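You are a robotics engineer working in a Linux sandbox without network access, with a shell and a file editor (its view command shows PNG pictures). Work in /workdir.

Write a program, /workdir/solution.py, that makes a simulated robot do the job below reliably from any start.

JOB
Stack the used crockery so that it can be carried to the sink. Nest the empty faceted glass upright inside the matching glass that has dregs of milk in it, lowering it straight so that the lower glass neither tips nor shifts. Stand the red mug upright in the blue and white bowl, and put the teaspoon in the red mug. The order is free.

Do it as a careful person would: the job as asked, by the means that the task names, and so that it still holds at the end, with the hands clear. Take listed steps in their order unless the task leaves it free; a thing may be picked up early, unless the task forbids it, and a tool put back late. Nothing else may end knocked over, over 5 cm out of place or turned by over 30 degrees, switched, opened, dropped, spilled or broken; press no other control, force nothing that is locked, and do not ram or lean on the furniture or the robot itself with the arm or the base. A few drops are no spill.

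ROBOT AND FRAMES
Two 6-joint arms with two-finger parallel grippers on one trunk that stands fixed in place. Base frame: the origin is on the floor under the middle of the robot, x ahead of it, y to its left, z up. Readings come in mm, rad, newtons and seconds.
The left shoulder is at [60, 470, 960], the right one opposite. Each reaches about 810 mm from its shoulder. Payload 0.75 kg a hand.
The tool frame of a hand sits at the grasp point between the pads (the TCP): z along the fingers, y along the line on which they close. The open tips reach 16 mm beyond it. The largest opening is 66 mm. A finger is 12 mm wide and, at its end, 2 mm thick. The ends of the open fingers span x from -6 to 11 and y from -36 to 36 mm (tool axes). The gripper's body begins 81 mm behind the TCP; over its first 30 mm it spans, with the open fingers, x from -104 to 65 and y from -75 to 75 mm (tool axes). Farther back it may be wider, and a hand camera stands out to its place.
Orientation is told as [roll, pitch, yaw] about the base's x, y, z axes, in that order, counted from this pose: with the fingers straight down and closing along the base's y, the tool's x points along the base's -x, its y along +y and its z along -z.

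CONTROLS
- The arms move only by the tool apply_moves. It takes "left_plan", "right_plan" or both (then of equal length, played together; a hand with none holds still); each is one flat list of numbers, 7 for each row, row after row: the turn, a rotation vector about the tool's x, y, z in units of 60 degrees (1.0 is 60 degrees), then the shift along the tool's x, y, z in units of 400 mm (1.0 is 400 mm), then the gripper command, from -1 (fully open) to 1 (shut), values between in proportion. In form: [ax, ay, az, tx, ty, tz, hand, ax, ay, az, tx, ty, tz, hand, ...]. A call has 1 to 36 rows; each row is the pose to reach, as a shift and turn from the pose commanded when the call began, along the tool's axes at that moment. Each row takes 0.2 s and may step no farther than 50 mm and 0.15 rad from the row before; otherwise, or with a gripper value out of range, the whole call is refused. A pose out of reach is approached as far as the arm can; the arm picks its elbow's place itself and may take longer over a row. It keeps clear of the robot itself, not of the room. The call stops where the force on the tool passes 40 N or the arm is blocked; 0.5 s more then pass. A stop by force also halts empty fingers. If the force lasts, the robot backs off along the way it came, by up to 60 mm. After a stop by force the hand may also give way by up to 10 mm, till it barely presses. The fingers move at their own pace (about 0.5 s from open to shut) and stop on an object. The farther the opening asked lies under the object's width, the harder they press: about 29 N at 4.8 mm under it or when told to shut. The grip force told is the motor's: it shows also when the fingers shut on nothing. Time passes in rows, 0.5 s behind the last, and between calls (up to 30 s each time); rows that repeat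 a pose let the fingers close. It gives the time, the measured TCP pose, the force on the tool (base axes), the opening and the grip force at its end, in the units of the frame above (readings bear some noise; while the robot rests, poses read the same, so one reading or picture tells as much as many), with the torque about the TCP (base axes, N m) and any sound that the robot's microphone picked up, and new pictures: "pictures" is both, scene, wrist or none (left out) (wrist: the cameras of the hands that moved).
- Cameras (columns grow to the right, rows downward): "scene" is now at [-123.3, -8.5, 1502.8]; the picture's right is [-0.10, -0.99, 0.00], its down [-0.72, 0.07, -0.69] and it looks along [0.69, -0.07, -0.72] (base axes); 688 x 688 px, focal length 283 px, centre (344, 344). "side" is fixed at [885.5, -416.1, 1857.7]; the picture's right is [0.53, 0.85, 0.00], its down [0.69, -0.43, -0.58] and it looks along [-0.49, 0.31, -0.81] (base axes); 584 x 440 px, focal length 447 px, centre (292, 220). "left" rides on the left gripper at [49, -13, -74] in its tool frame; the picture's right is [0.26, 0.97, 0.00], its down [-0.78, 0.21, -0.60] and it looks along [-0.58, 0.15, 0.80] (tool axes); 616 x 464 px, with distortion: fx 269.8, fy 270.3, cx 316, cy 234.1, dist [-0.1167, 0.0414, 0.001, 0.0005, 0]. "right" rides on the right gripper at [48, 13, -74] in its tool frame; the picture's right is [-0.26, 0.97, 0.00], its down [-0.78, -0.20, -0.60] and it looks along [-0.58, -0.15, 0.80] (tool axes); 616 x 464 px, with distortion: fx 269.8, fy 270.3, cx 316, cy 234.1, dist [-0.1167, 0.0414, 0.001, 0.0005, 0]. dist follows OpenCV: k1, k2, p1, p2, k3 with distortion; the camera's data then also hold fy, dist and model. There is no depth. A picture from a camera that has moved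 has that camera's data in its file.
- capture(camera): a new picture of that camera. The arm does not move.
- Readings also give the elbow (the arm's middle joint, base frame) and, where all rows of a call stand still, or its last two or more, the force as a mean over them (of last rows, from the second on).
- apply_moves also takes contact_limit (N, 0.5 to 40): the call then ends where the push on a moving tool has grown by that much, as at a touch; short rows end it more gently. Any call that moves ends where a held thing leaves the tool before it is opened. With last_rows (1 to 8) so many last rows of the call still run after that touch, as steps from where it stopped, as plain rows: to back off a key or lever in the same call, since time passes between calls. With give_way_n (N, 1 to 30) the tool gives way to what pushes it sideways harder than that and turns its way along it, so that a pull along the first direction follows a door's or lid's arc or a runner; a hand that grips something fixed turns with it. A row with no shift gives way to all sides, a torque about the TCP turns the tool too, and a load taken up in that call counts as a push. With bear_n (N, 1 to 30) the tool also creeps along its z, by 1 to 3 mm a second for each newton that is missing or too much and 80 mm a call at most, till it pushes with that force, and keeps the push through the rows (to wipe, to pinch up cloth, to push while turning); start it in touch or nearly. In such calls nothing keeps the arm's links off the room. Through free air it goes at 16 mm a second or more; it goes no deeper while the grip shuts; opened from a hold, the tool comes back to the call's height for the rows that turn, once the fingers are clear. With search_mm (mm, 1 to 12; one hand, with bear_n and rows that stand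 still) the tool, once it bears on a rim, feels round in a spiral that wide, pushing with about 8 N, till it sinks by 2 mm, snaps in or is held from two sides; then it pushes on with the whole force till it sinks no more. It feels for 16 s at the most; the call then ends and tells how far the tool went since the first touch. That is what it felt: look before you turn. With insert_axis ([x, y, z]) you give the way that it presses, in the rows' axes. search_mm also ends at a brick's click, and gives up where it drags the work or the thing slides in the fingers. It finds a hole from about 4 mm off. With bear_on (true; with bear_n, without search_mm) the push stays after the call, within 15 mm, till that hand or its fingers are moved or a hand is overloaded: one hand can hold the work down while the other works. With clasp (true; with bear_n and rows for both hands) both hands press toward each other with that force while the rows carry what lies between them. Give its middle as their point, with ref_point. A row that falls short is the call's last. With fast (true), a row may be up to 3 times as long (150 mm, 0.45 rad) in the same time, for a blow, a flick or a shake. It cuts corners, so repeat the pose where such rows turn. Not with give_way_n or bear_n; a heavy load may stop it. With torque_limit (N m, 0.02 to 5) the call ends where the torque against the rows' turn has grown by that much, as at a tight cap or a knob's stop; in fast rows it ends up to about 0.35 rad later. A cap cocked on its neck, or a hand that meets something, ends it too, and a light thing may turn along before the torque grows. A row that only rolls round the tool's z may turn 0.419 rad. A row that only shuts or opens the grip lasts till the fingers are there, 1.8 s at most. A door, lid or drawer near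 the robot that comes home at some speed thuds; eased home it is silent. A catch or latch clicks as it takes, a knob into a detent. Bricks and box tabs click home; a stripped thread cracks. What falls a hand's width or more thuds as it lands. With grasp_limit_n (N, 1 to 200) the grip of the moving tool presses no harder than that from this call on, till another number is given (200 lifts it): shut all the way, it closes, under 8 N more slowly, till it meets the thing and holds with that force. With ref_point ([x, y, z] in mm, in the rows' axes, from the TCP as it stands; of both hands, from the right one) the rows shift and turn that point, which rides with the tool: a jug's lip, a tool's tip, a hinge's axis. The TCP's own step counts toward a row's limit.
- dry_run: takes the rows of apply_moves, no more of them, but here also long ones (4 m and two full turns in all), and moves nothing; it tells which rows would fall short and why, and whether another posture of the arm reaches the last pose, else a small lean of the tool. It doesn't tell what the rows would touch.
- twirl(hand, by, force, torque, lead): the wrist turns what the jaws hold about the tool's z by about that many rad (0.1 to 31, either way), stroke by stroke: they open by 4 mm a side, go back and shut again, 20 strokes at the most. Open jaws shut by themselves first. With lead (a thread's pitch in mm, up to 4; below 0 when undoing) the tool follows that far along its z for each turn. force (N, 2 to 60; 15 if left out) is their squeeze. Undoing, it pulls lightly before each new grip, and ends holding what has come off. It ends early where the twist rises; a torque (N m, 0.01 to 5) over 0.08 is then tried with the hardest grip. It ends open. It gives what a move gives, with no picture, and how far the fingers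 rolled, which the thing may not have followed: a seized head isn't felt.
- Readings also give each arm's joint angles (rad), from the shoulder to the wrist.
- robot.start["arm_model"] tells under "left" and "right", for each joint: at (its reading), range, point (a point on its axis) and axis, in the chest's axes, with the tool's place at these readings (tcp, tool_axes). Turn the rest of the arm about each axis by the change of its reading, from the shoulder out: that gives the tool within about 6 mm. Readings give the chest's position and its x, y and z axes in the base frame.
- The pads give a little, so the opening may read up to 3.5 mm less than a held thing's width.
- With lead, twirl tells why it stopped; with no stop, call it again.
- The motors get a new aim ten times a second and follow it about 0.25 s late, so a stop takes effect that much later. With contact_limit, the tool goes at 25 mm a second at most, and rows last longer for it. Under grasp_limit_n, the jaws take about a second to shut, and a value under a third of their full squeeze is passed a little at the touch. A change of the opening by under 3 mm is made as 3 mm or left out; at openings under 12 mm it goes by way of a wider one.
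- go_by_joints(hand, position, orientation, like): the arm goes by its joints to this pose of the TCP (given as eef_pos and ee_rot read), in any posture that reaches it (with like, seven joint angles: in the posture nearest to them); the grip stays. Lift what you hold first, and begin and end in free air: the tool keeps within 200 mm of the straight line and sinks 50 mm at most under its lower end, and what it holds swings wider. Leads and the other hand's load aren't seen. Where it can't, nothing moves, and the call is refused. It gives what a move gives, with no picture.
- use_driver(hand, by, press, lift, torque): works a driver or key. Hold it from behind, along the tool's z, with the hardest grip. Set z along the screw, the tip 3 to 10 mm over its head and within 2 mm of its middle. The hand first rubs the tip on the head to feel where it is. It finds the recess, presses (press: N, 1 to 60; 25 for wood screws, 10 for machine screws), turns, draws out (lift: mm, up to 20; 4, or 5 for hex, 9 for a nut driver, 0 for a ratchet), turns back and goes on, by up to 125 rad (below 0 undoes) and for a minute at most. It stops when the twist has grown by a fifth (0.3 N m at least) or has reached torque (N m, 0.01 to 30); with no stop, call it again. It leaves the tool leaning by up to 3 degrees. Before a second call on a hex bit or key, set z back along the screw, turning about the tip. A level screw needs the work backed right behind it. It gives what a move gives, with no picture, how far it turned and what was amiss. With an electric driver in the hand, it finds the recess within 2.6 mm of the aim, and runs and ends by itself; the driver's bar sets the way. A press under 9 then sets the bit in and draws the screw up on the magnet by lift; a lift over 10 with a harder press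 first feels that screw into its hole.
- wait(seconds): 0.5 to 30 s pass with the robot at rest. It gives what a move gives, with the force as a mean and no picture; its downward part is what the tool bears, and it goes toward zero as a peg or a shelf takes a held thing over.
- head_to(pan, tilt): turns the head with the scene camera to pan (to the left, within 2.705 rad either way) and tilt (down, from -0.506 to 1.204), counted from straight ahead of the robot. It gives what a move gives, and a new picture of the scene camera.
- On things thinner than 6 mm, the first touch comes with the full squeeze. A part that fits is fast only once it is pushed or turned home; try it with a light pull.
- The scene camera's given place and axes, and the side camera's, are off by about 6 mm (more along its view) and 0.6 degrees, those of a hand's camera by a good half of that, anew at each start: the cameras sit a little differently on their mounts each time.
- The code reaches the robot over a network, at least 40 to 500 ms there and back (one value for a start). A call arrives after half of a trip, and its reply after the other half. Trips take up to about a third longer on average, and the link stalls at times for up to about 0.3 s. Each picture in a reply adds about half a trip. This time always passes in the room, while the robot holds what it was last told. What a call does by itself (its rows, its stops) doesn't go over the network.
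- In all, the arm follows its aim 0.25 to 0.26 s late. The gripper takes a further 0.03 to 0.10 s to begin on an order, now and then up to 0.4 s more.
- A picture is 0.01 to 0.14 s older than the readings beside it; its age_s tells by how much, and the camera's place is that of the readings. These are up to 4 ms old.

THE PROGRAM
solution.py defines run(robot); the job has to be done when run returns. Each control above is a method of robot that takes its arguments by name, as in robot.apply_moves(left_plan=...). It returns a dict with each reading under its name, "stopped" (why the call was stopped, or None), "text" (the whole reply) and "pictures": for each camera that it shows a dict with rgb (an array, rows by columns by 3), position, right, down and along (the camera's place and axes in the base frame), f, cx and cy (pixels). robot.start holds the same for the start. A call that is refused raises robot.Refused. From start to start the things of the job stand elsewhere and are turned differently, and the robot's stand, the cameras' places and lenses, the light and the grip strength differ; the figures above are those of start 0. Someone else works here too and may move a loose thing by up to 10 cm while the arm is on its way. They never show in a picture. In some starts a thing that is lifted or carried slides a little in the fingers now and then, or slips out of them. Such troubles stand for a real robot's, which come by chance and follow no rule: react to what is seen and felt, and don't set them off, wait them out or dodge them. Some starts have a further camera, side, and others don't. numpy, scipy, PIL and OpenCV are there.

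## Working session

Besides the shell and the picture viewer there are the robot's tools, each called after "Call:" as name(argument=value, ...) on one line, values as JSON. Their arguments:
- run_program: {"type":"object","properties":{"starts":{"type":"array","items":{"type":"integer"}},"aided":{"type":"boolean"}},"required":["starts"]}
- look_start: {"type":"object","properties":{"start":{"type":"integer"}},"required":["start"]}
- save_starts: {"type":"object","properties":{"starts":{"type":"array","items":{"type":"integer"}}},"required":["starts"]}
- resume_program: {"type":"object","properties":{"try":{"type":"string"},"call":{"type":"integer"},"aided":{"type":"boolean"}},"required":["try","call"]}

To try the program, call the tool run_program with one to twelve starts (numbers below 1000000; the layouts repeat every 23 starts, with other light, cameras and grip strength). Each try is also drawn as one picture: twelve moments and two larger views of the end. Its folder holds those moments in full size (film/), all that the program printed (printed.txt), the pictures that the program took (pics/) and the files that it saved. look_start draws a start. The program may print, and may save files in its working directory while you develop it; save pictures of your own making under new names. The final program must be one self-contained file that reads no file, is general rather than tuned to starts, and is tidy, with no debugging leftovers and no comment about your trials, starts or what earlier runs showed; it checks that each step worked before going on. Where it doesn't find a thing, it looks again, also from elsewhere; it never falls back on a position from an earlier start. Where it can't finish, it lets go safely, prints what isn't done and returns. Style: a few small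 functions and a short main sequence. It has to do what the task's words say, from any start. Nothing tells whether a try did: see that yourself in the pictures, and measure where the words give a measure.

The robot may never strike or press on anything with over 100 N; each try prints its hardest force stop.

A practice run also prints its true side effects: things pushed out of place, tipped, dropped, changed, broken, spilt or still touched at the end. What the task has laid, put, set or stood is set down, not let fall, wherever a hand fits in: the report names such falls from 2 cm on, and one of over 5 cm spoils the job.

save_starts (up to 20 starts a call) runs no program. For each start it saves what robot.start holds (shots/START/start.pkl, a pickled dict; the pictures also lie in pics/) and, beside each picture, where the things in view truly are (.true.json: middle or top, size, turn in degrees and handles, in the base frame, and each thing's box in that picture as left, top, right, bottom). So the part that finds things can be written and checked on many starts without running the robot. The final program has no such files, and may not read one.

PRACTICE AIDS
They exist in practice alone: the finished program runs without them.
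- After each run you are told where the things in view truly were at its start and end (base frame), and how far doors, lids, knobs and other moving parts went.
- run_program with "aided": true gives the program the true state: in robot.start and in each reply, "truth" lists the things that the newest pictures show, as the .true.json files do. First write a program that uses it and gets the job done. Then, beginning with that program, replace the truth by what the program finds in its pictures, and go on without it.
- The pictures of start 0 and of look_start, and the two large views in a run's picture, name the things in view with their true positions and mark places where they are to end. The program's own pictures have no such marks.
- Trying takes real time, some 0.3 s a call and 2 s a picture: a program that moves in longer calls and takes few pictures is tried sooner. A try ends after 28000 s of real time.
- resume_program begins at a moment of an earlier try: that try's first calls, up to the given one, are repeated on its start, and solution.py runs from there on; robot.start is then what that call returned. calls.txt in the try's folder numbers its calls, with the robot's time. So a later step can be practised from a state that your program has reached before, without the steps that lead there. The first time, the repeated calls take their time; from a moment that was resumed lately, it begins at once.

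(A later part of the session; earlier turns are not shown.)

```bash
cd /workdir && ls && wc -l src/*.py core.py && ls runs | tail -30
```

```text
__pycache__
ba.py
build.sh
core.py
crop2.py
crops.py
dev.py
dev_solution.py
harness.py
kin.py
lm.py
lv.py
mont.py
pics
runs
shots
solution.py
src
src_bak5
src_bak6
start0
t1.py
t10.py
t11.py
t12.py
t13.py
t14.py
t15.py
t16.py
t17.py
t18.py
t19.py
t2.py
t20.py
t21.py
t22.py
t23.py
t24.py
t25.py
t26.py
t27.py
t28.py
t29.py
t3.py
t30.py
t31.py
t32.py
t33.py
t34.py
t35.py
t36.py
t37.py
t38.py
t39.py
t4.py
t40.py
t41.py
t42.py
t43.py
t44.py
t45.py
t46.py
t5.py
t6.py
t7.py
t8.py
t9.py
tab.py
v
vis.py
   119 src/a_geom.py
   183 src/b_view.py
   159 src/c_find.py
   177 src/d_things.py
   194 src/e_hand.py
    69 src/f_plan.py
   226 src/g_job.py
  1127 core.py
  2254 total
004_start2
004_start4
004_start5
005_start2
006_start2
007_start2
008_start2
009_start4
010_start1
010_start4
011_start0
011_start15
011_start17
011_start20
011_start22
011_start7
012_start0
012_start15
012_start16
012_start20
012_start22
012_start7
013_start0
013_start1
013_start12
013_start13
013_start15
013_start3
013_start7
013_start8
```

```bash
cd /workdir && cat src/a_geom.py src/b_view.py src/c_find.py
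```

```text
"""Stack the used crockery: glass into glass, mug into bowl, teaspoon into mug.

The head camera finds the things roughly. Each hand then works by its own camera, whose true
pose it gets from the grain of the counter, because the arms' readings are some degrees off.
Lengths are in mm, angles in rad, and poses are 4x4 matrices in the base frame.
"""
import itertools
from dataclasses import dataclass

import cv2
import numpy as np
from scipy.optimize import least_squares
from scipy.spatial.transform import Rotation

COUNTER = 920.0
UP = np.array([0.0, 0.0, 1.0])
DEG = np.pi / 180


class Trouble(Exception):
    """A step did not work out."""


# ---------------------------------------------------------------- geometry

def pose(position=(0, 0, 0), turn=(0, 0, 0)):
    """Pose from a position and a rotation vector."""
    T = np.eye(4)
    T[:3, :3] = cv2.Rodrigues(np.array(turn, float))[0]
    T[:3, 3] = position
    return T


def turn_x(angle):
    return pose(turn=(angle, 0, 0))


def turn_y(angle):
    return pose(turn=(0, angle, 0))


def turn_z(angle):
    return pose(turn=(0, 0, angle))


def turn_of(T):
    return Rotation.from_matrix(T[:3, :3]).as_rotvec()


def carry(T, points):
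    return np.asarray(points) @ T[:3, :3].T + T[:3, 3]


def nudged(T, change):
    """T shifted by change[:3] and turned about its own origin by change[3:] (base axes)."""
    out = pose(turn=change[3:]) @ T
    out[:3, 3] = T[:3, 3] + change[:3]
    return out


def raised(T, height):
    return pose(UP * height) @ T


def difference(T, base):
    """The change that nudges base to T."""
    return np.r_[T[:3, 3] - base[:3, 3], turn_of(T @ inv(base))]


def heading(vector):
    return np.arctan2(vector[1], vector[0])


def spokes(count):
    angles = np.arange(count) * 2 * np.pi / count
    return np.stack([np.cos(angles), np.sin(angles), 0 * angles], -1)


def level_grid(middle, half, height, step):
    """Points of a level square or rectangle; rows run along x and columns along y."""
    x, y = (m + np.arange(-h, h + step / 2, step) for m, h in zip(middle, np.ones(2) * half))
    return np.stack(np.broadcast_arrays(x[:, None], y, height), -1)


inv, norm = np.linalg.inv, np.linalg.norm
FINGERS_DOWN = turn_y(np.pi)


# ---------------------------------------------------------------- arm

UPPER_ARM, FOREARM, WRIST_TO_TCP, ELBOW_OFFSET = 305.9, 300.0, 200.0, 0.1974
WRIST_REACH = 577.0
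JOINT_LOW = np.array([-2.0, -1.2, 0.8, -2.9, 0.2, -2.95])
JOINT_HIGH = np.array([2.0, 1.15, 2.75, 2.9, 2.12, 2.95])


def shoulder(side):
    return np.array([60.0, 470.0 if side == "left" else -470.0, 960.0])


def forward(side, joints):
    """Tool pose at six joint angles, counted as on the right arm."""
    pan, lift, elbow, roll, pitch, spin = joints
    return (pose(shoulder(side)) @ turn_z(pan) @ turn_y(lift + ELBOW_OFFSET) @ pose(UP * UPPER_ARM)
            @ turn_y(elbow - ELBOW_OFFSET) @ pose(UP * FOREARM)
            @ turn_z(roll) @ turn_y(pitch) @ turn_z(spin) @ pose(UP * WRIST_TO_TCP))


def inverse(side, T):
    """Joint angles for a tool pose; beyond its reach the arm comes out straight."""
    wrist = carry(T, -UP * WRIST_TO_TCP) - shoulder(side)
    cosine = (wrist @ wrist - UPPER_ARM ** 2 - FOREARM ** 2) / (2 * UPPER_ARM * FOREARM)
    bend = np.arccos(np.clip(cosine, -1, 1))
    lift = (np.arctan2(norm(wrist[:2]), wrist[2])
            - np.arctan2(FOREARM * np.sin(bend), UPPER_ARM + FOREARM * np.cos(bend)))
    M = (turn_z(heading(wrist)) @ turn_y(lift + bend)).T @ T
    return np.array([heading(wrist), lift - ELBOW_OFFSET, bend + ELBOW_OFFSET,
                     np.arctan2(M[1, 2], M[0, 2]), np.arccos(np.clip(M[2, 2], -1, 1)),
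                     np.arctan2(M[2, 1], -M[2, 0])])


# ---------------------------------------------------------------- pictures

GREY = (1 / 3, 1 / 3, 1 / 3)


class View:
    """A picture, as logarithms of its colours with nan where it is masked, and its camera."""

    def __init__(self, picture):
        self.tone = np.log(picture["rgb"].astype(np.float32) + 10)
        self.focal = np.array([picture["f"], picture.get("fy", picture["f"])])
        self.centre = np.array([picture["cx"], picture["cy"]]) - 0.5
        self.dist = picture.get("dist", np.zeros(5))
        self.camera = pose(picture["position"])
        axes = np.array([picture["right"], picture["down"], picture["along"]]).T
        self.camera[:3, :3] = Rotation.from_matrix(axes).as_matrix()

    def pixels(self, points):
        x, y, z = np.moveaxis(carry(inv(self.camera), points).astype(np.float32), -1, 0)
        x, y = x / np.maximum(z, 1), y / np.maximum(z, 1)
        k1, k2, p1, p2, k3 = self.dist
        r2 = np.minimum(x * x + y * y, 4)
        gain = 1 + r2 * (k1 + r2 * (k2 + r2 * k3)) + 2 * (p1 * y + p2 * x)
        return np.stack([x * gain + p2 * r2, y * gain + p1 * r2], -1) * self.focal + self.centre

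    def sample(self, points, mix=GREY):
        """This mix of the colours, or these columns of mixes, where the points appear."""
        pixels = self.pixels(points).astype(np.float32)
        flat = np.resize(pixels, (pixels.size // 2000 + 1, 1000, 2))
        values = cv2.remap(self.tone, flat, None, cv2.INTER_LINEAR, borderValue=(np.nan,) * 3)
        return values.reshape(-1, 3)[:pixels.size // 2].reshape(pixels.shape[:-1] + (3,)) @ np.float32(mix)

    def pixel_size(self, point):
        return norm(point - self.camera[:3, 3]) / self.focal[0]

    def hide(self, points):
        """Mask what lies within the outline of these points."""
        cv2.fillConvexPoly(self.tone, cv2.convexHull(self.pixels(points).astype(np.int32)), (np.nan,) * 3)


def finger_points(gap, slack=0.0, step=6.0):
    """Corners of cuts through both fingers in the tool frame: (finger, cut, corner, xyz)."""
    back = np.arange(-slack, 72, step)
    cuts = [[(3.5 + edge * (5 + flare * b + slack), gap / 2 + thick * b + out, 16 - b)
             for flare, thick, out in ((0.36, 0.08, -slack), (0.2, 0.5, 2 + slack))
             for edge in (-1, 1)] for b in back]
    return np.array([cuts, np.multiply(cuts, (1, -1, 1))])


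def hand_view(picture, tool, mount, gap):
    """A hand camera's view with the tool at this pose, and the fingers masked."""
    view = View(picture)
    view.camera = tool @ mount
    for finger in finger_points(gap, slack=1.5):
        for near, far in zip(finger, finger[1:]):
            view.hide(carry(tool, np.r_[near, far]))
    return view


def calibrate_mount(pictures, mount):
    """The camera's true pose on the hand, from the outline of the wide open fingertips."""
    corners = np.array([(-11.9, 36.5, -12.4), (-1.5, 33.2, 16), (8.8, 33.2, 16), (9, 34.5, 16),
                        (12.2, 46.6, -5.2)])
    edges = [(corners[0], corners[1], (-1, -1, 0)), (corners[1], corners[2], (0, -1, 0)),
             (corners[3], corners[4], (1, 0, 0))]
    outline = np.array([[(a + (b - a) * t + np.multiply(out, s)) * (1, side, 1)
                         for a, b, out in edges for t in np.linspace(0.1, 0.9, 8) for side in (1, -1)]
                        for s in (-0.6, 0.6)])
    views = [View(picture) for picture in pictures]
    for view in views:
        view.camera = mount
    best = np.zeros(3)
    for step, count in ((1.0, 11), (0.25, 5)):
        shifts = best + step * np.array(list(itertools.product(range(-count, count + 1), repeat=3)))
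        score = 0
        for view in views:
            inside, outside = view.sample(outline[:, None] - shifts[:, None], np.eye(3))
            score = score + np.minimum(np.nan_to_num(norm(outside - inside, axis=-1)), 0.4).mean(1)
        best = shifts[np.argmax(score)]
    return pose(best) @ mount


def grain(view, points):
    """The counter's fine grain at a grid of points, and where it can be seen."""
    grey = view.sample(points)
    seen = cv2.erode(np.isfinite(grey).astype(np.uint8), np.ones((7, 7)))
    grey = np.nan_to_num(grey, nan=4.5)
    detail = cv2.GaussianBlur(grey, (0, 0), 0.8) - cv2.GaussianBlur(grey, (0, 0), 3.0)
    return np.clip(detail, -0.08, 0.08), seen


def match_grain(a, b, edge, reach, patch=11):
    """Spots of the counter that both views show, as rays in the frames of their cameras."""
    middle = (a.camera[:3, 3] + b.camera[:3, 3]) / 2
    step = max(a.camera[2, 3] - COUNTER, b.camera[2, 3] - COUNTER) / a.focal[0]
    points = level_grid(middle, 320 * step, COUNTER, step)
    (first, first_seen), (second, second_seen) = grain(a, points), grain(b, points)
    usable = cv2.erode(first_seen & second_seen & (points[..., 0] > edge + 10), np.ones((2 * patch + 1,) * 2))
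    wide = patch + int(reach / step)
    pairs = []
    for i, j in itertools.product(range(wide, len(points) - wide, 16), repeat=2):
        if not usable[i, j]:
            continue
        fit = cv2.matchTemplate(second[i - wide:i + wide + 1, j - wide:j + wide + 1],
                                first[i - patch:i + patch + 1, j - patch:j + patch + 1],
                                cv2.TM_CCOEFF_NORMED)
        u, v = np.unravel_index(fit.argmax(), fit.shape)
        if fit[u, v] > 0.45 and 0 < min(u, v) and max(u, v) < len(fit) - 1:
            shift = np.array([u + peak_offset(*fit[u - 1:u + 2, v]), v + peak_offset(*fit[u, v - 1:v + 2])])
            pairs.append((points[i, j], points[i, j] + np.r_[shift - wide + patch, 0] * step))
    if len(pairs) < 15:
        return None
    pairs = np.array(pairs)
    _, good = cv2.findHomography(pairs[:, 0, :2].copy(), pairs[:, 1, :2].copy(), cv2.RANSAC, 0.7 * step)
    if good is None or good.sum() < 15:
        return None
    pairs = pairs[good.ravel() > 0][::good.sum() // 80 + 1]
    return carry(inv(a.camera), pairs[:, 0]), carry(inv(b.camera), pairs[:, 1])


def peak_offset(before, peak, after):
    return 0.5 * (before - after) / np.minimum(before - 2 * peak + after, -1e-6)


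class Survey:
    """An arm's true geometry: the errors of its joints and of its camera's seat are fitted so
    that its pictures agree on the level counter."""

    DOUBT = np.repeat([1.5 * DEG, 2.5 * DEG, 1.5, 0.5 * DEG], 3)

    def __init__(self, side, mount, edge):
        self.side, self.mount, self.edge = side, mount, edge
        self.errors = np.zeros(12)
        self.views, self.readings, self.matches = [], [], {}

    def tool(self, joints):
        """The true tool pose at these joint readings."""
        return forward(self.side, joints + self.errors[:6]) @ pose(*self.errors[6:].reshape(2, 3))

    def joints(self, tool):
        """The joint readings at this true tool pose."""
        return inverse(self.side, tool @ inv(pose(*self.errors[6:].reshape(2, 3)))) - self.errors[:6]

    def add(self, view, joints):
        """Take in a view and tie it to some earlier ones, as far as they fit."""
        apart = [norm(difference(view.camera, old.camera) * (1, 1, 1, 30, 30, 30)) for old in self.views]
        order = [i for i in np.argsort(apart) if 25 < apart[i] < 300]
        new = len(self.views)
        self.views.append(view)
        self.readings.append(joints)
        for reach in (16, 4) if order else ():
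            for old in order[:2] + order[2:][len(order) // 3:][:1]:
                rays = match_grain(self.views[old], view, self.edge, reach)
                if rays is not None:
                    self.matches[old, new] = rays
            self.adjust()
        while self.matches:
            strains = [np.sqrt(np.mean(off ** 2)) for off in self.misfits(self.errors)[2:]]
            if max(strains) < 1.2:
                break
            del self.matches[list(self.matches)[np.argmax(strains)]]
            self.adjust()

    def misfits(self, errors):
        """How unlikely these errors are in themselves, and how many pixels each match is off."""
        self.errors, parts = errors, []
        tools = [self.tool(joints) for joints in self.readings]
        for view, tool in zip(self.views, tools):
            view.camera = tool @ self.mount
        for (i, j), (rays, seen) in self.matches.items():
            a, b = self.views[i], self.views[j]
            rays = rays @ a.camera[:3, :3].T
            spots = carry(inv(b.camera), a.camera[:3, 3] + rays * (COUNTER - a.camera[2, 3]) / rays[:, 2:])
            parts.append(((spots[:, :2] / spots[:, 2:] - seen[:, :2] / seen[:, 2:]) * b.focal).ravel())
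        shift = (tools[0] - forward(self.side, self.readings[0]))[:3, 3]
        return [errors / self.DOUBT, shift / 4] + parts

    def adjust(self):
        fit = least_squares(lambda share: np.concatenate(self.misfits(share * self.DOUBT)),
                            self.errors / self.DOUBT, max_nfev=5)
        self.misfits(fit.x * self.DOUBT)


# ---------------------------------------------------------------- finding things

@dataclass(frozen=True)
class Ring:
    """A circle that shows on a vessel, so deep under the rim: a dark line of some width, or
    else a step in brightness. One behind opaque walls shows only through a mouth of some radius."""
    radius: float
    mix: tuple
    clear: float
    line: float = 0.0
    depth: float = 0.0
    mouth: float = 0.0

    def contrast(self, view, rims, rays, offsets=0.0):
        """How the circle stands out along these rays, with 1 for clearly and nan for hidden."""
        outward = (rims[..., :3, :3] @ rays[..., None])[..., 0]
        points = rims[..., :3, 3] - self.depth * rims[..., :3, 2] + (self.radius + offsets) * outward
        width = max(self.line or 1.2, (1.6 if self.line else 1.2) * view.pixel_size(points.reshape(-1, 3).mean(0)))
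        across = (-1, -0.25, 0.25, 1) if self.line else (-1, 1)
        inner, *on, outer = view.sample(np.array([points + s * width * outward for s in across]), self.mix)
        contrast = (np.minimum(inner, outer) - sum(on) / 2 if self.line else inner - outer) / self.clear
        if self.mouth:
            eye = view.camera[:3, 3] - rims[..., :3, 3]
            height = (eye * rims[..., :3, 2]).sum(-1, keepdims=True)
            entry = eye + (points - view.camera[:3, 3]) * height / (height + self.depth)
            contrast = np.where(norm(entry, axis=-1) < self.mouth, contrast, np.nan)
        return contrast

    def score(self, view, rims):
        """The share of the circle that stands out, for each of these poses of the rim."""
        total = seen = 0
        for spoke in spokes(36):
            contrast = self.contrast(view, rims, spoke)
            total, seen = total + np.nan_to_num(np.clip(contrast, -0.3, 1)), seen + np.isfinite(contrast)
        return total / np.maximum(seen, 18)

    def trace(self, view, rim, reach):
        """Spots within reach of the circle at which it stands out, and how many were looked for."""
        rays, offsets = spokes(90), np.linspace(-reach, reach, 33)
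        contrast = cv2.GaussianBlur(self.contrast(view, rim, rays[:, None], offsets[:, None]), (9, 1), 0)
        seen, peak = np.isfinite(contrast).all(1), np.nan_to_num(contrast).argmax(1)
        found = seen & (np.nan_to_num(contrast).max(1) > 0.4) & (peak > 0) & (peak < 32)
        return carry(rim, rays * (self.radius + offsets[peak, None]) - UP * self.depth)[found], seen.sum()

    def misses(self, view, rim, spots):
        """By how much the lines of sight to these spots miss the circle."""
        back = pose(UP * self.depth) @ inv(rim)
        eye = carry(back, view.camera[:3, 3])
        lines = carry(back, spots) - eye
        return norm(eye - lines * eye[2] / lines[:, 2:], axis=1) - self.radius


def fit_rim(view, rings, rim, doubt):
    """The pose near rim at which the rings fit best, given how far each of its six parts may
    be off, and the share of what shows of the first two rings that agrees with it."""
    noise, share = max(1.0, view.pixel_size(rim[:3, 3])), np.zeros(6)

    def moved(share):
        return rim @ pose(*(share * doubt).reshape(2, 3))

    for reach in (4, 2.5, 2):
        traces = [ring.trace(view, moved(share), reach * noise) for ring in rings]

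        def misfit(share):
            return np.concatenate([ring.misses(view, moved(share), spots) / noise
                                   for ring, (spots, _) in zip(rings, traces)] + [2 * share])

        share = least_squares(misfit, share, loss="soft_l1").x
    hits = sum((abs(ring.misses(view, moved(share), spots)) < 1.5 * noise).sum()
               for ring, (spots, _) in zip(rings[:2], traces))
    return moved(share), hits / max(sum(looked_for for _, looked_for in traces[:2]), 30)


def poses_at(points):
    poses = np.tile(np.eye(4), points.shape[:-1] + (1, 1))
    poses[..., :3, 3] = points
    return poses


def scattered(doubt, spread, count=3000):
    """Small changes of a pose, from none up to so many times the doubt in its six parts."""
    changes = np.random.default_rng(0).normal(size=(count, 6)) * doubt * np.linspace(0, spread, count)[:, None]
    poses = poses_at(changes[:, :3])
    poses[:, :3, :3] = Rotation.from_rotvec(changes[:, 3:]).as_matrix()
    return poses


GLASS_RIM = Ring(40.4, GREY, 0.17, line=3.0)
GLASS_LEDGE = Ring(36.0, GREY, 0.17, line=2.2, depth=22)
GLASS_FLOOR = Ring(27.3, GREY, 0.15, line=2.0, depth=80)
MILK = Ring(27.0, GREY, 0.5)
MUG_RIM = Ring(38.1, (0, 0.5, 0.5), 0.5)
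MUG_FLOOR = Ring(33.7, GREY, -0.15, depth=84.5, mouth=34)
BOWL_RIM = Ring(73.0, (1, 0, 0), 0.5)
RED, BLUE = (1.7, -0.85, -0.85), (-10, 0, 10)
MILK_LEVEL = COUNTER + 17


def peaks(score, poses, apart, count=12):
    """The highest local peaks of a map of scores, each with its pose."""
    tops = score >= cv2.dilate(score, np.ones((2 * apart + 1,) * 2))
    return sorted(zip(score[tops], poses[tops]), key=lambda peak: -peak[0])[:count]


def spoon_edges():
    """Points on the outlines of the spoon's handle and of its bowl, each with its way outward."""
    x, turn = np.r_[-69, -68.3, -66.5, np.linspace(-63, 19, 13)], np.linspace(2.7, 0, 16)
    half = np.interp(x, (-69, -68.3, -66.5, -63, -50, 10), (0, 2, 3.6, 4.3, 4.1, 2.2))
    x, half = np.array([x, 47 + 23 * np.cos(turn)]), np.array([half, 14.3 * np.sin(turn)])
    points = np.stack([x, half, np.interp(x, (-70, -50, 15, 30, 70), (2.5, 3.5, 13, 10, 9))], -1)
    out = np.cross(UP, np.gradient(points, axis=1))
    out /= norm(out, axis=-1, keepdims=True)
    return [np.concatenate([part, part * (1, -1, 1)], 1) for part in (points, out)]


def sharpness(view, poses, edges, clear, unseen):
    """How much of each of these outlines shows as a change of colour, for each pose of their thing."""
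    points, out = edges
    width = max(0.7, view.pixel_size(poses[0, :3, 3]))
    inside, outside = (view.sample((points + side * width * out) @ poses[:, None, :3, :3].swapaxes(2, 3)
                                   + poses[:, None, None, :3, 3], np.eye(3)) for side in (-1, 1))
    return np.nan_to_num(np.minimum(norm(outside - inside, axis=-1) / clear, 1), nan=unseen).mean(-1)


def oddness(view, points, step):
    """From 0 to 1, how unlike the counter round it each point of a level grid looks."""
    colours = view.sample(points, np.array([GREY, (-3, 3, 0), (0, 2, -2)]).T)
    seen = np.isfinite(colours).all(-1)
    colours = np.nan_to_num(colours - np.ma.median(np.ma.masked_invalid(colours), 1, keepdims=True).filled(0))
    around = cv2.medianBlur(np.clip(128 + 80 * colours, 0, 255).astype(np.uint8), int(25 / step) * 2 + 1)
    odd = norm(cv2.GaussianBlur(colours, (0, 0), 1.2 / step) - (around - 127.5) / 80, axis=-1)
    return np.where(seen, np.clip(odd / np.median(odd[seen]) / 3 - 0.4, 0, 1), 0.15).astype(np.float32)


def match_spoon(view, middle, reach):
    """Poses round a point at which something like a handle and a bowl lies, the likeliest first."""
    step, half = max(1.5, 0.6 * view.pixel_size(middle)), 100
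    points = level_grid(middle, np.add(reach, half), COUNTER, step)
    odd, size, eye = oddness(view, points, step), int(half / step), view.camera[:3, 3] - middle
    turns, scores = np.array([turn_z(angle * DEG) for angle in range(0, 360, 5)]), []
    for turn in turns:
        score = 1
        for edge, out, depths in zip(*spoon_edges(), ((-2.5, -2), (-9, -5, -2))):
            kernel = np.zeros((2 * size + 1,) * 2, np.float32)
            for offset, weight in [(depth, 1 / len(depths)) for depth in depths] + [(5, -0.5), (7, -0.5)]:
                spots = eye + (carry(turn, edge + offset * out) - eye) * eye[2] / (eye[2] - edge[:, 2:])
                np.add.at(kernel, tuple(np.clip(np.rint(spots[:, :2].T / step).astype(int), -size, size) + size), weight)
            score = score * np.maximum(cv2.filter2D(odd, -1, kernel), 0)[size:-size, size:-size]
        scores.append(score)
    return peaks(np.max(scores, 0), poses_at(points[size:-size, size:-size]) @ turns[np.argmax(scores, 0)], int(40 / step))


def find_edge(view):
    """Where the counter begins: its front is lighter than the cupboard under it."""
    points = level_grid((350, 0), (200, 300), COUNTER - 38, 3)
    rows = np.ma.median(np.ma.masked_invalid(view.sample(points, (0, 0.5, 0.5))), 1)
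    return points[(rows[2:] - rows[:-2]).argmax() + 1, 0, 0]
```

```bash
cd /workdir && cat src/d_things.py src/e_hand.py
```

```text
# ---------------------------------------------------------------- the things

STANDING = np.array([5, 5, 1e-3, 1e-5, 1e-5, 1e-5])
CLOSE_BY = np.array([5, 5, 3, 1e-5, 1e-5, 1e-5])
LOOSE = np.array([4, 4, 3, 4 * DEG, 4 * DEG, 1e-5])
PINCHED = np.array([2, 0.6, 3, 1.5 * DEG, 3 * DEG, 1 * DEG])


@dataclass(eq=False)
class Vessel:
    """A round piece of crockery. Its pose is that of the middle of its rim, with x toward a
    handle; its levels are the rim's heights on the counter and in the vessel that it goes into."""
    name: str
    rings: tuple
    levels: tuple
    tint: tuple = None
    milk: bool = False
    handle: bool = False
    pose: np.ndarray = None
    gaps, wrist, sink, depth, leeway, strip = (1.0, 12.0), (0, 0, 0), 0, 11, (-8, 14), 310

    def __post_init__(self):
        self.ring, self.height, self.opaque = self.rings[0], self.levels[0], self.tint is not None

    def outline(self):
        rays = spokes(16)
        body = np.r_[rays * (self.ring.radius + 3), rays * self.ring.radius - UP * self.height]
        return np.r_[body, [(78, 0, -15), (78, 0, -60)]] if self.handle else body

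    def is_raised(self, rim):
        return rim[2, 3] > COUNTER + self.height + 7

    def looks_right(self, view, rim):
        """Whether the vessel with this rim has the colour, or the milk or none, that it should."""
        if self.opaque:
            wall = [spokes(36) * (self.ring.radius + 1 - 0.1 * depth) - UP * depth for depth in (0, 3, 10, 25)]
            return (view.sample(carry(rim, wall), self.tint) > 1).any(0).mean() > 0.15 or self.ring.score(view, rim) > 0.9
        pool = level_grid(rim[:2, 3], 4 * max(1, view.pixel_size(rim[:3, 3])), MILK_LEVEL, 1.5)
        milk = MILK.score(view, poses_at(pool)).max() > 0.45
        return np.isfinite(view.sample(pool)).any() and milk == (self.milk or self.is_raised(rim))

    def candidates(self, view, middle, reach):
        """Poses round a point at which the view shows such a vessel, the likeliest first."""
        step = max(1.5, 0.7 * view.pixel_size(middle))
        rims = poses_at(level_grid(middle, reach, middle[2], step))
        score = self.ring.score(view, rims)
        if self.milk:
            score += cv2.dilate(MILK.score(view, raised(rims, MILK_LEVEL - middle[2])), np.ones((7, 7)))
        return [rim for _, rim in sorted(peaks(score, rims, int(30 / step)),
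                                         key=lambda peak: -peak[0] - 0.35 * self.looks_right(view, peak[1]))]

    def best_of(self, view, rims):
        return rims[sum(ring.score(view, rims) for ring in self.rings).argmax()]

    def measure(self, view, near, doubt=STANDING):
        """The exact pose close to this one, or None if the view does not show the vessel there."""
        for level in sorted(self.levels, key=lambda level: abs(COUNTER + level - near[2, 3])):
            if (rim := self.measure_at(view, near, level, doubt)) is not None:
                return rim
        return None

    def measure_at(self, view, near, level, doubt=STANDING):
        sight, loose = (near - view.camera)[:3, 3], level > self.height
        middles = [near[:3, 3] + sight * (COUNTER + level + rise - near[2, 3]) / sight[2]
                   for rise in ((0, 4, 8) if loose else (0,))]
        rims = np.concatenate([poses_at(level_grid(at, 12, at[2], 1)).reshape(-1, 4, 4) for at in middles])
        rim = rims[self.ring.score(view, rims).argmax()] @ turn_z(heading(near[:, 0]))
        if loose and self.opaque:
            rim = self.best_of(view, rim @ scattered(LOOSE * (0.3, 0.3, 1, 1, 1, 1), 2))
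        rim, agreement = fit_rim(view, self.rings[:2], rim, LOOSE if loose else doubt)
        return rim if (agreement > 0.6 and self.is_raised(rim) if loose else agreement > 0.45) else None

    def measure_held(self, view, tool, hold):
        """The vessel's pose in the hand, which was this hold before; None if it is not there."""
        for spread in (2.5, 0.7):
            hold = inv(tool) @ self.best_of(view, tool @ scattered(PINCHED, spread) @ hold)
        rim, agreement = fit_rim(view, self.rings, tool @ hold, LOOSE)
        return inv(tool) @ rim if agreement > 0.45 else None

    def has_moved(self, view):
        """Whether the little that shows past a load over the vessel rules out that it is in its place."""
        ring, level = (MILK, MILK_LEVEL) if self.milk else (self.ring, self.pose[2, 3])
        rims = poses_at(level_grid(self.pose[:2, 3], 6, level, 1))
        contrast = np.clip(ring.contrast(view, rims[:, :, None], spokes(90)), -0.3, 1)
        return np.nansum(0.2 - contrast, -1).min() > 0.6

    def turned(self, views, rim):
        """The rim's pose, turned so that its x points to where the views show a handle."""
        if not self.handle:
            return rim
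        bow = np.array([(50, 0, -15), (60, 0, -16), (68, 0, -23), (72, 0, -35), (70, 0, -50), (60, 0, -66)])
        turns = [rim @ turn_z(angle) for angle in np.arange(0, 360, 4) * DEG]
        points = np.array([[carry(T, bow + (0, aside, 0)) for T in turns] for aside in (0, 13, -13)])
        score = 0
        for view in views:
            on, left, right = np.clip(np.nan_to_num(view.sample(points, self.tint)) - 0.6, 0, 0.6)
            score = score + np.maximum(on - np.maximum(left, right), 0).mean(1)
        return turns[score.argmax()]

    def grasps(self, side):
        """Ways to pinch the wall at the rim, as (cost, tool pose in the vessel's frame). A glass
        has to be held so that the camera sees its floor."""
        for azimuth, facing, tilt in itertools.product(range(-165, 181, 15), (1, -1), range(-40, 51, 10)):
            averted = (facing > 0) == (side == "left")
            if abs(azimuth) > 50 if self.handle else 20 * averted <= tilt <= 30:
                yield (((tilt - 5) / (30 if self.handle else 20)) ** 2 + 0.5 * (tilt < 0) + 0.3 * averted,
                       turn_z(azimuth * DEG) @ pose((self.ring.radius, 0, -9)) @ turn_z(facing * np.pi / 2)
                       @ FINGERS_DOWN @ turn_y(tilt * DEG) @ pose((-3.5, 0, -9)))

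    def seats(self, target):
        """Poses at rest in the target."""
        seat = pose((-6.5 * self.handle, 0, COUNTER + self.levels[1]))
        return [pose((*target.pose[:2, 3], 0)) @ turn_z(angle) @ seat for angle in np.arange(0, 360, 15) * DEG]

    def is_in(self, view, target):
        """Whether the view shows the vessel upright in the target."""
        rim = self.measure_at(view, self.seats(target)[0], self.levels[1])
        if rim is None or rim[2, 2] < np.cos(9.5 * DEG):
            return False
        self.pose = self.turned([view], rim)
        return True


@dataclass(eq=False)
class Spoon:
    """The teaspoon. Its pose is that of the counter under its middle, with x toward its bowl."""
    pose: np.ndarray = None
    name, height, opaque = "teaspoon", 0.0, True
    gaps, wrist, sink, depth, leeway, strip = (3.0, 14.0), (-150, 0, 0), 8, 7, (-8, 18), 220

    def outline(self):
        return np.array([(x, y * half, z) for x, half in ((-72, 6), (-25, 6), (20, 10), (47, 16), (72, 6))
                         for y in (-1, 1) for z in (0, 14)])

    def looks_right(self, view, T):
        return True

    def candidates(self, view, middle, reach):
        return [T for _, T in match_spoon(view, middle, reach)]

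    def measure(self, view, near, doubt=STANDING):
        for spread in (2.5, 0.5):
            poses = near @ scattered((4, 2, 0, 0, 0, 2 * DEG), spread)
            scores = sharpness(view, poses, spoon_edges(), 0.3, 0.65)
            near, score = max(zip(poses, scores), key=lambda pair: pair[1].sum())
        return near if (score > (0.78, 0.6)).all() else None

    def measure_held(self, view, tool, hold):
        """The hold as the handle's end shows it; None if the spoon has slid or swung away from this one."""
        out = spokes(24)[None, 6:19]
        holds = hold @ poses_at(level_grid((-0.5, 0), (3.5, 1.5), 0, 0.25)).reshape(-1, 4, 4)
        scores = sharpness(view, tool @ holds, ((-66, 0, 3) + 4.3 * out, out), 0.6, 0.4)
        return holds[scores.argmax()] if scores.max() > 0.7 else None

    def turned(self, views, T):
        return T

    def grasps(self, side):
        """Ways to pinch the handle by its edges; fingers that lean toward the bowl suit the mug best."""
        for lean in range(-50, 41, 5):
            yield (((lean - 25) / 30) ** 2, pose((-48, 0, 5 * abs(np.sin(lean * DEG)))) @ FINGERS_DOWN
                   @ turn_y(-lean * DEG) @ pose((-3.5, 0, -16)))

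    def seats(self, target):
        """Poses with the tip on the mug's floor, so steep that the fingers are over its mouth too."""
        return [pose(carry(target.pose, -UP * 45)) @ turn_z(angle * DEG) @ pose((16, 0, -44))
                @ turn_y(pitch * DEG) @ pose((-70, 0, -9)) for pitch in (80, 74) for angle in range(0, 360, 15)]

    def is_in(self, view, target):
        """Whether the view shows sharp edges in the mug's mouth, besides the edge of its floor."""
        mouth, eye = level_grid((0, 0), 40, 0, 1.0), carry(inv(target.pose), view.camera[:3, 3])
        floor = norm((eye + (mouth - eye) * (1 + MUG_FLOOR.depth / eye[2]))[..., :2], axis=-1)
        grey = view.sample(carry(target.pose, mouth))
        sharp = abs(cv2.GaussianBlur(grey, (0, 0), 1) - cv2.GaussianBlur(grey, (0, 0), 2)) > 0.045
        return sharp[(norm(mouth, axis=-1) < 31) & (abs(floor - MUG_FLOOR.radius) > 8)].mean() > 0.045


# ---------------------------------------------------------------- hands

WIDE_OPEN, AJAR = 66.0, 28.0
CLEAR_OF_ALL = COUNTER + 160
SAG = np.array([0.0, 0.014, -0.002, 0.0, 0.003, 0.0])
SLACK = np.array([0.002, 0.015, 0.006, 0.0025, 0.0035, 0.003])


class Hand:
    """One arm. Its moves take true poses and allow for the slack that friction gives the joints."""

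    def __init__(self, robot, side, edge):
        self.robot, self.side, self.reply = robot, side, robot.start
        self.aim, self.opening, self.sag = self.read, WIDE_OPEN, SAG
        self.load = self.hold = None
        self.open_pictures = [robot.start["pictures"][side]]
        self.told_mount = inv(self.read) @ View(self.open_pictures[0]).camera
        self.survey = Survey(side, self.told_mount, edge)

    @property
    def read(self):
        T = pose(self.reply[self.side + "_eef_pos"])
        T[:3, :3] = Rotation.from_euler("xyz", self.reply[self.side + "_ee_rot"]).as_matrix()
        return T @ FINGERS_DOWN

    @property
    def joints(self):
        return inverse(self.side, self.read)

    @property
    def tool(self):
        return self.survey.tool(self.joints)

    @property
    def gap(self):
        return self.reply[self.side + "_finger_gap"]

    def room(self, T):
        """How far the tightest joint stays from the end of its working range at this pose."""
        joints = self.survey.joints(T)
        return min((joints - JOINT_LOW).min(), (JOINT_HIGH - joints).min())

    def within_reach(self, T):
        """The pose, drawn level toward the shoulder as far as the arm's length asks for."""
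        wrist = carry(T, -UP * WRIST_TO_TCP) - shoulder(self.side)
        excess = max(0, 1 - np.sqrt(max(WRIST_REACH ** 2 - wrist[2] ** 2, 0)) / norm(wrist[:2]))
        return pose(-excess * wrist * (1, 1, 0)) @ T

    def send(self, aims):
        """Command these poses in turn, and check that the arm was not stopped and kept its load."""
        path = [self.aim]
        for aim in aims:
            start, change = path[-1], difference(aim, path[-1])
            count = int(max(norm(change[:3]) / 45, norm(change[3:]) / 0.145)) + 1
            path += [nudged(start, change * (i + 1) / count) for i in range(count)]
        for first in range(1, len(path), 36):
            rows = inv(self.aim) @ np.array(path[first:first + 36])
            plan = [np.r_[turn_of(row) / (60 * DEG), row[:3, 3] / 400, 1 - 2 * self.opening / WIDE_OPEN]
                    for row in rows]
            try:
                self.reply = self.robot.apply_moves(**{self.side + "_plan": np.ravel(plan).tolist()})
            except self.robot.Refused as refusal:
                raise Trouble(f"the {self.side} arm refuses a move: {refusal}") from None
            self.aim = self.read if self.reply["stopped"] else self.aim @ rows[-1]
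            if self.load and not self.load.gaps[0] < self.gap < self.load.gaps[1]:
                lost, self.load, self.sag = self.load, None, SAG
                lost.pose = pose((*(self.tool @ self.hold)[:2, 3], COUNTER + lost.height))
                raise Trouble(f"the {lost.name} is not between the fingers")
            if self.reply["stopped"]:
                raise Trouble(f"the {self.side} arm {self.reply['stopped']}")

    def follow(self, path):
        """Go through these true poses, aiming each joint ahead by as much as it will trail."""
        start = last = self.joints
        lag, aims = last - inverse(self.side, self.aim), []
        for joints in np.minimum([self.survey.joints(T) for T in path], JOINT_HIGH + 0.06):
            weight = np.array([0, 0.015 * joints[1], 0, 0, 0, 0])
            lag = np.clip(lag - 20 * (joints - last), self.sag - SLACK, self.sag + SLACK + 2 * weight)
            aims += [forward(self.side, q - lag) for q in ([joints] if aims else [last, joints])]
            last = joints
        self.send(aims + aims[-1:])
        self.sag = self.sag + 0.7 * (abs(last - start) > 0.002) * np.clip(self.joints - last, -0.02, 0.02)

    def lowest(self, T):
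        """The height of the lowest point of the load, or else of the fingertips, at this pose."""
        points = carry(self.hold, self.load.outline()) if self.load else [(0, 0, 16)]
        return carry(T, points)[:, 2].min()

    def at_height(self, T, floor):
        return self.within_reach(raised(T, floor - self.lowest(T)))

    def lifted(self, T, floor):
        return self.at_height(T, max(floor, self.lowest(T)))

    def arc(self, target):
        """The tool poses from here to the target if all joints turn evenly."""
        start, end = self.joints, self.survey.joints(target)
        count = int(max(abs(end - start).sum() / 0.14, norm((target - self.tool)[:3, 3]) / 25)) + 1
        return [self.survey.tool(joints) for joints in np.linspace(start, end, count + 1)]

    def route(self, target):
        """That arc, bent so that the load goes straight and leans no more than at its ends."""
        arc = self.arc(target)
        for T, between in zip(arc, np.linspace(arc[0], target, len(arc))):
            T = pose(turn=np.cross(T[:3, :3] @ between[2, :3], UP)) @ T
            yield pose(((between - T) @ self.hold)[:3, 3]) @ T

    def swing(self, target):
        """Move along the arc to a pose, but never lower than at the lower end."""
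        target = self.within_reach(target)
        floor = min(self.lowest(self.tool), self.lowest(target))
        self.follow([self.lifted(T, floor) for T in self.arc(target)[1:]])

    def slide(self, target, step=12.0):
        """Move in a straight line, by so many mm a row."""
        start = self.tool
        change = difference(target, start)
        count = int(max(norm(change[:3]) / step, norm(change[3:]) / 0.05)) + 1
        self.follow([nudged(start, change * (i + 1) / count) for i in range(count)])

    def settle(self, target):
        """Slide to a pose in free air, and correct what is left over."""
        for _ in range(3):
            self.slide(target)
            if norm(difference(target, self.tool) * (1, 1, 0.5, 80, 80, 40)) < 1.3:
                break

    def lower(self, target):
        """Go straight down toward a pose in ever shorter moves till the hand is borne and stays
        behind, and stop pressing; gives the height over that pose at which it ends."""
        def aim_at(*heights):
            self.send([forward(self.side, self.survey.joints(raised(target, h)) - lag) for h in heights])
            return (self.tool - target)[2, 3]

        self.slide(raised(self.tool, -6), 3)
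        lag, pressed = self.joints - inverse(self.side, self.aim), -6
        height = left = (self.tool - target)[2, 3]
        while left > 1.5 and pressed < (4 if self.load and left < 25 else 7):
            step = np.clip(left / 4.5, 3, 8)
            height -= step
            sunk = left - (left := aim_at(height + step / 2, height, height))
            pressed = 0 if sunk > step / 2 else pressed + step - sunk
        return aim_at(height + pressed) if pressed > 2 else left

    def grip(self, opening):
        self.opening = opening
        self.send([self.aim] * 3)

    def let_go(self):
        self.load, self.sag = None, SAG
        self.grip(AJAR)

    def look(self):
        """Take a picture: empty, the hand learns from it where it is, else how it holds its load."""
        picture = self.robot.capture(camera=self.side)["pictures"][self.side]
        if self.opening == WIDE_OPEN and len(self.open_pictures) < 4:
            self.open_pictures.append(picture)
            self.survey.mount = calibrate_mount(self.open_pictures, self.told_mount)
        view = hand_view(picture, self.tool, self.survey.mount, self.gap)
        if self.load is None:
            self.survey.add(view, self.joints)
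            return view
        if (hold := self.load.measure_held(view, self.tool, self.hold)) is None:
            raise Trouble(f"the {self.load.name} does not show in the hand")
        self.hold = hold
        if self.load.opaque:
            view.hide(carry(self.tool @ hold, self.load.outline()))
        return view

    def lookout(self, point, distance, spin=0.0):
        """The steepest pose within easy reach from which the fingers point at this point."""
        outward = pose(point) @ turn_z(heading(point - shoulder(self.side)))
        poses = [outward @ FINGERS_DOWN @ turn_y(-tilt * DEG) @ turn_z(spin) @ pose(-UP * distance)
                 for tilt in range(0, 56, 5)]
        return self.lifted(max(poses, key=lambda T: min(self.room(T), 0.15)), CLEAR_OF_ALL)

    def park(self):
        home = pose(shoulder(self.side) + (230, 0, 210)) @ FINGERS_DOWN
        if norm(difference(home, self.tool) * (1, 1, 1, 200, 200, 200)) > 50:
            self.swing(home)

    def calibrate(self):
        """Look at the counter from several poses till the pictures fit together."""
        for ahead, aside, distance, spin in ((90, 90, 230, 0), (120, 110, 190, 0.3), (130, 90, 190, -0.6),
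                                             (150, 150, 200, 0), (160, 200, 180, 0.5), (120, 180, 220, 0)):
            y = shoulder(self.side)[1]
            self.swing(self.lookout(np.array([self.survey.edge + ahead, y - np.sign(y) * aside, COUNTER]),
                                    distance, spin))
            self.look()
            if len(self.survey.matches) > 1:
                return True
        raise Trouble(f"the {self.side} camera cannot make out the counter")
```

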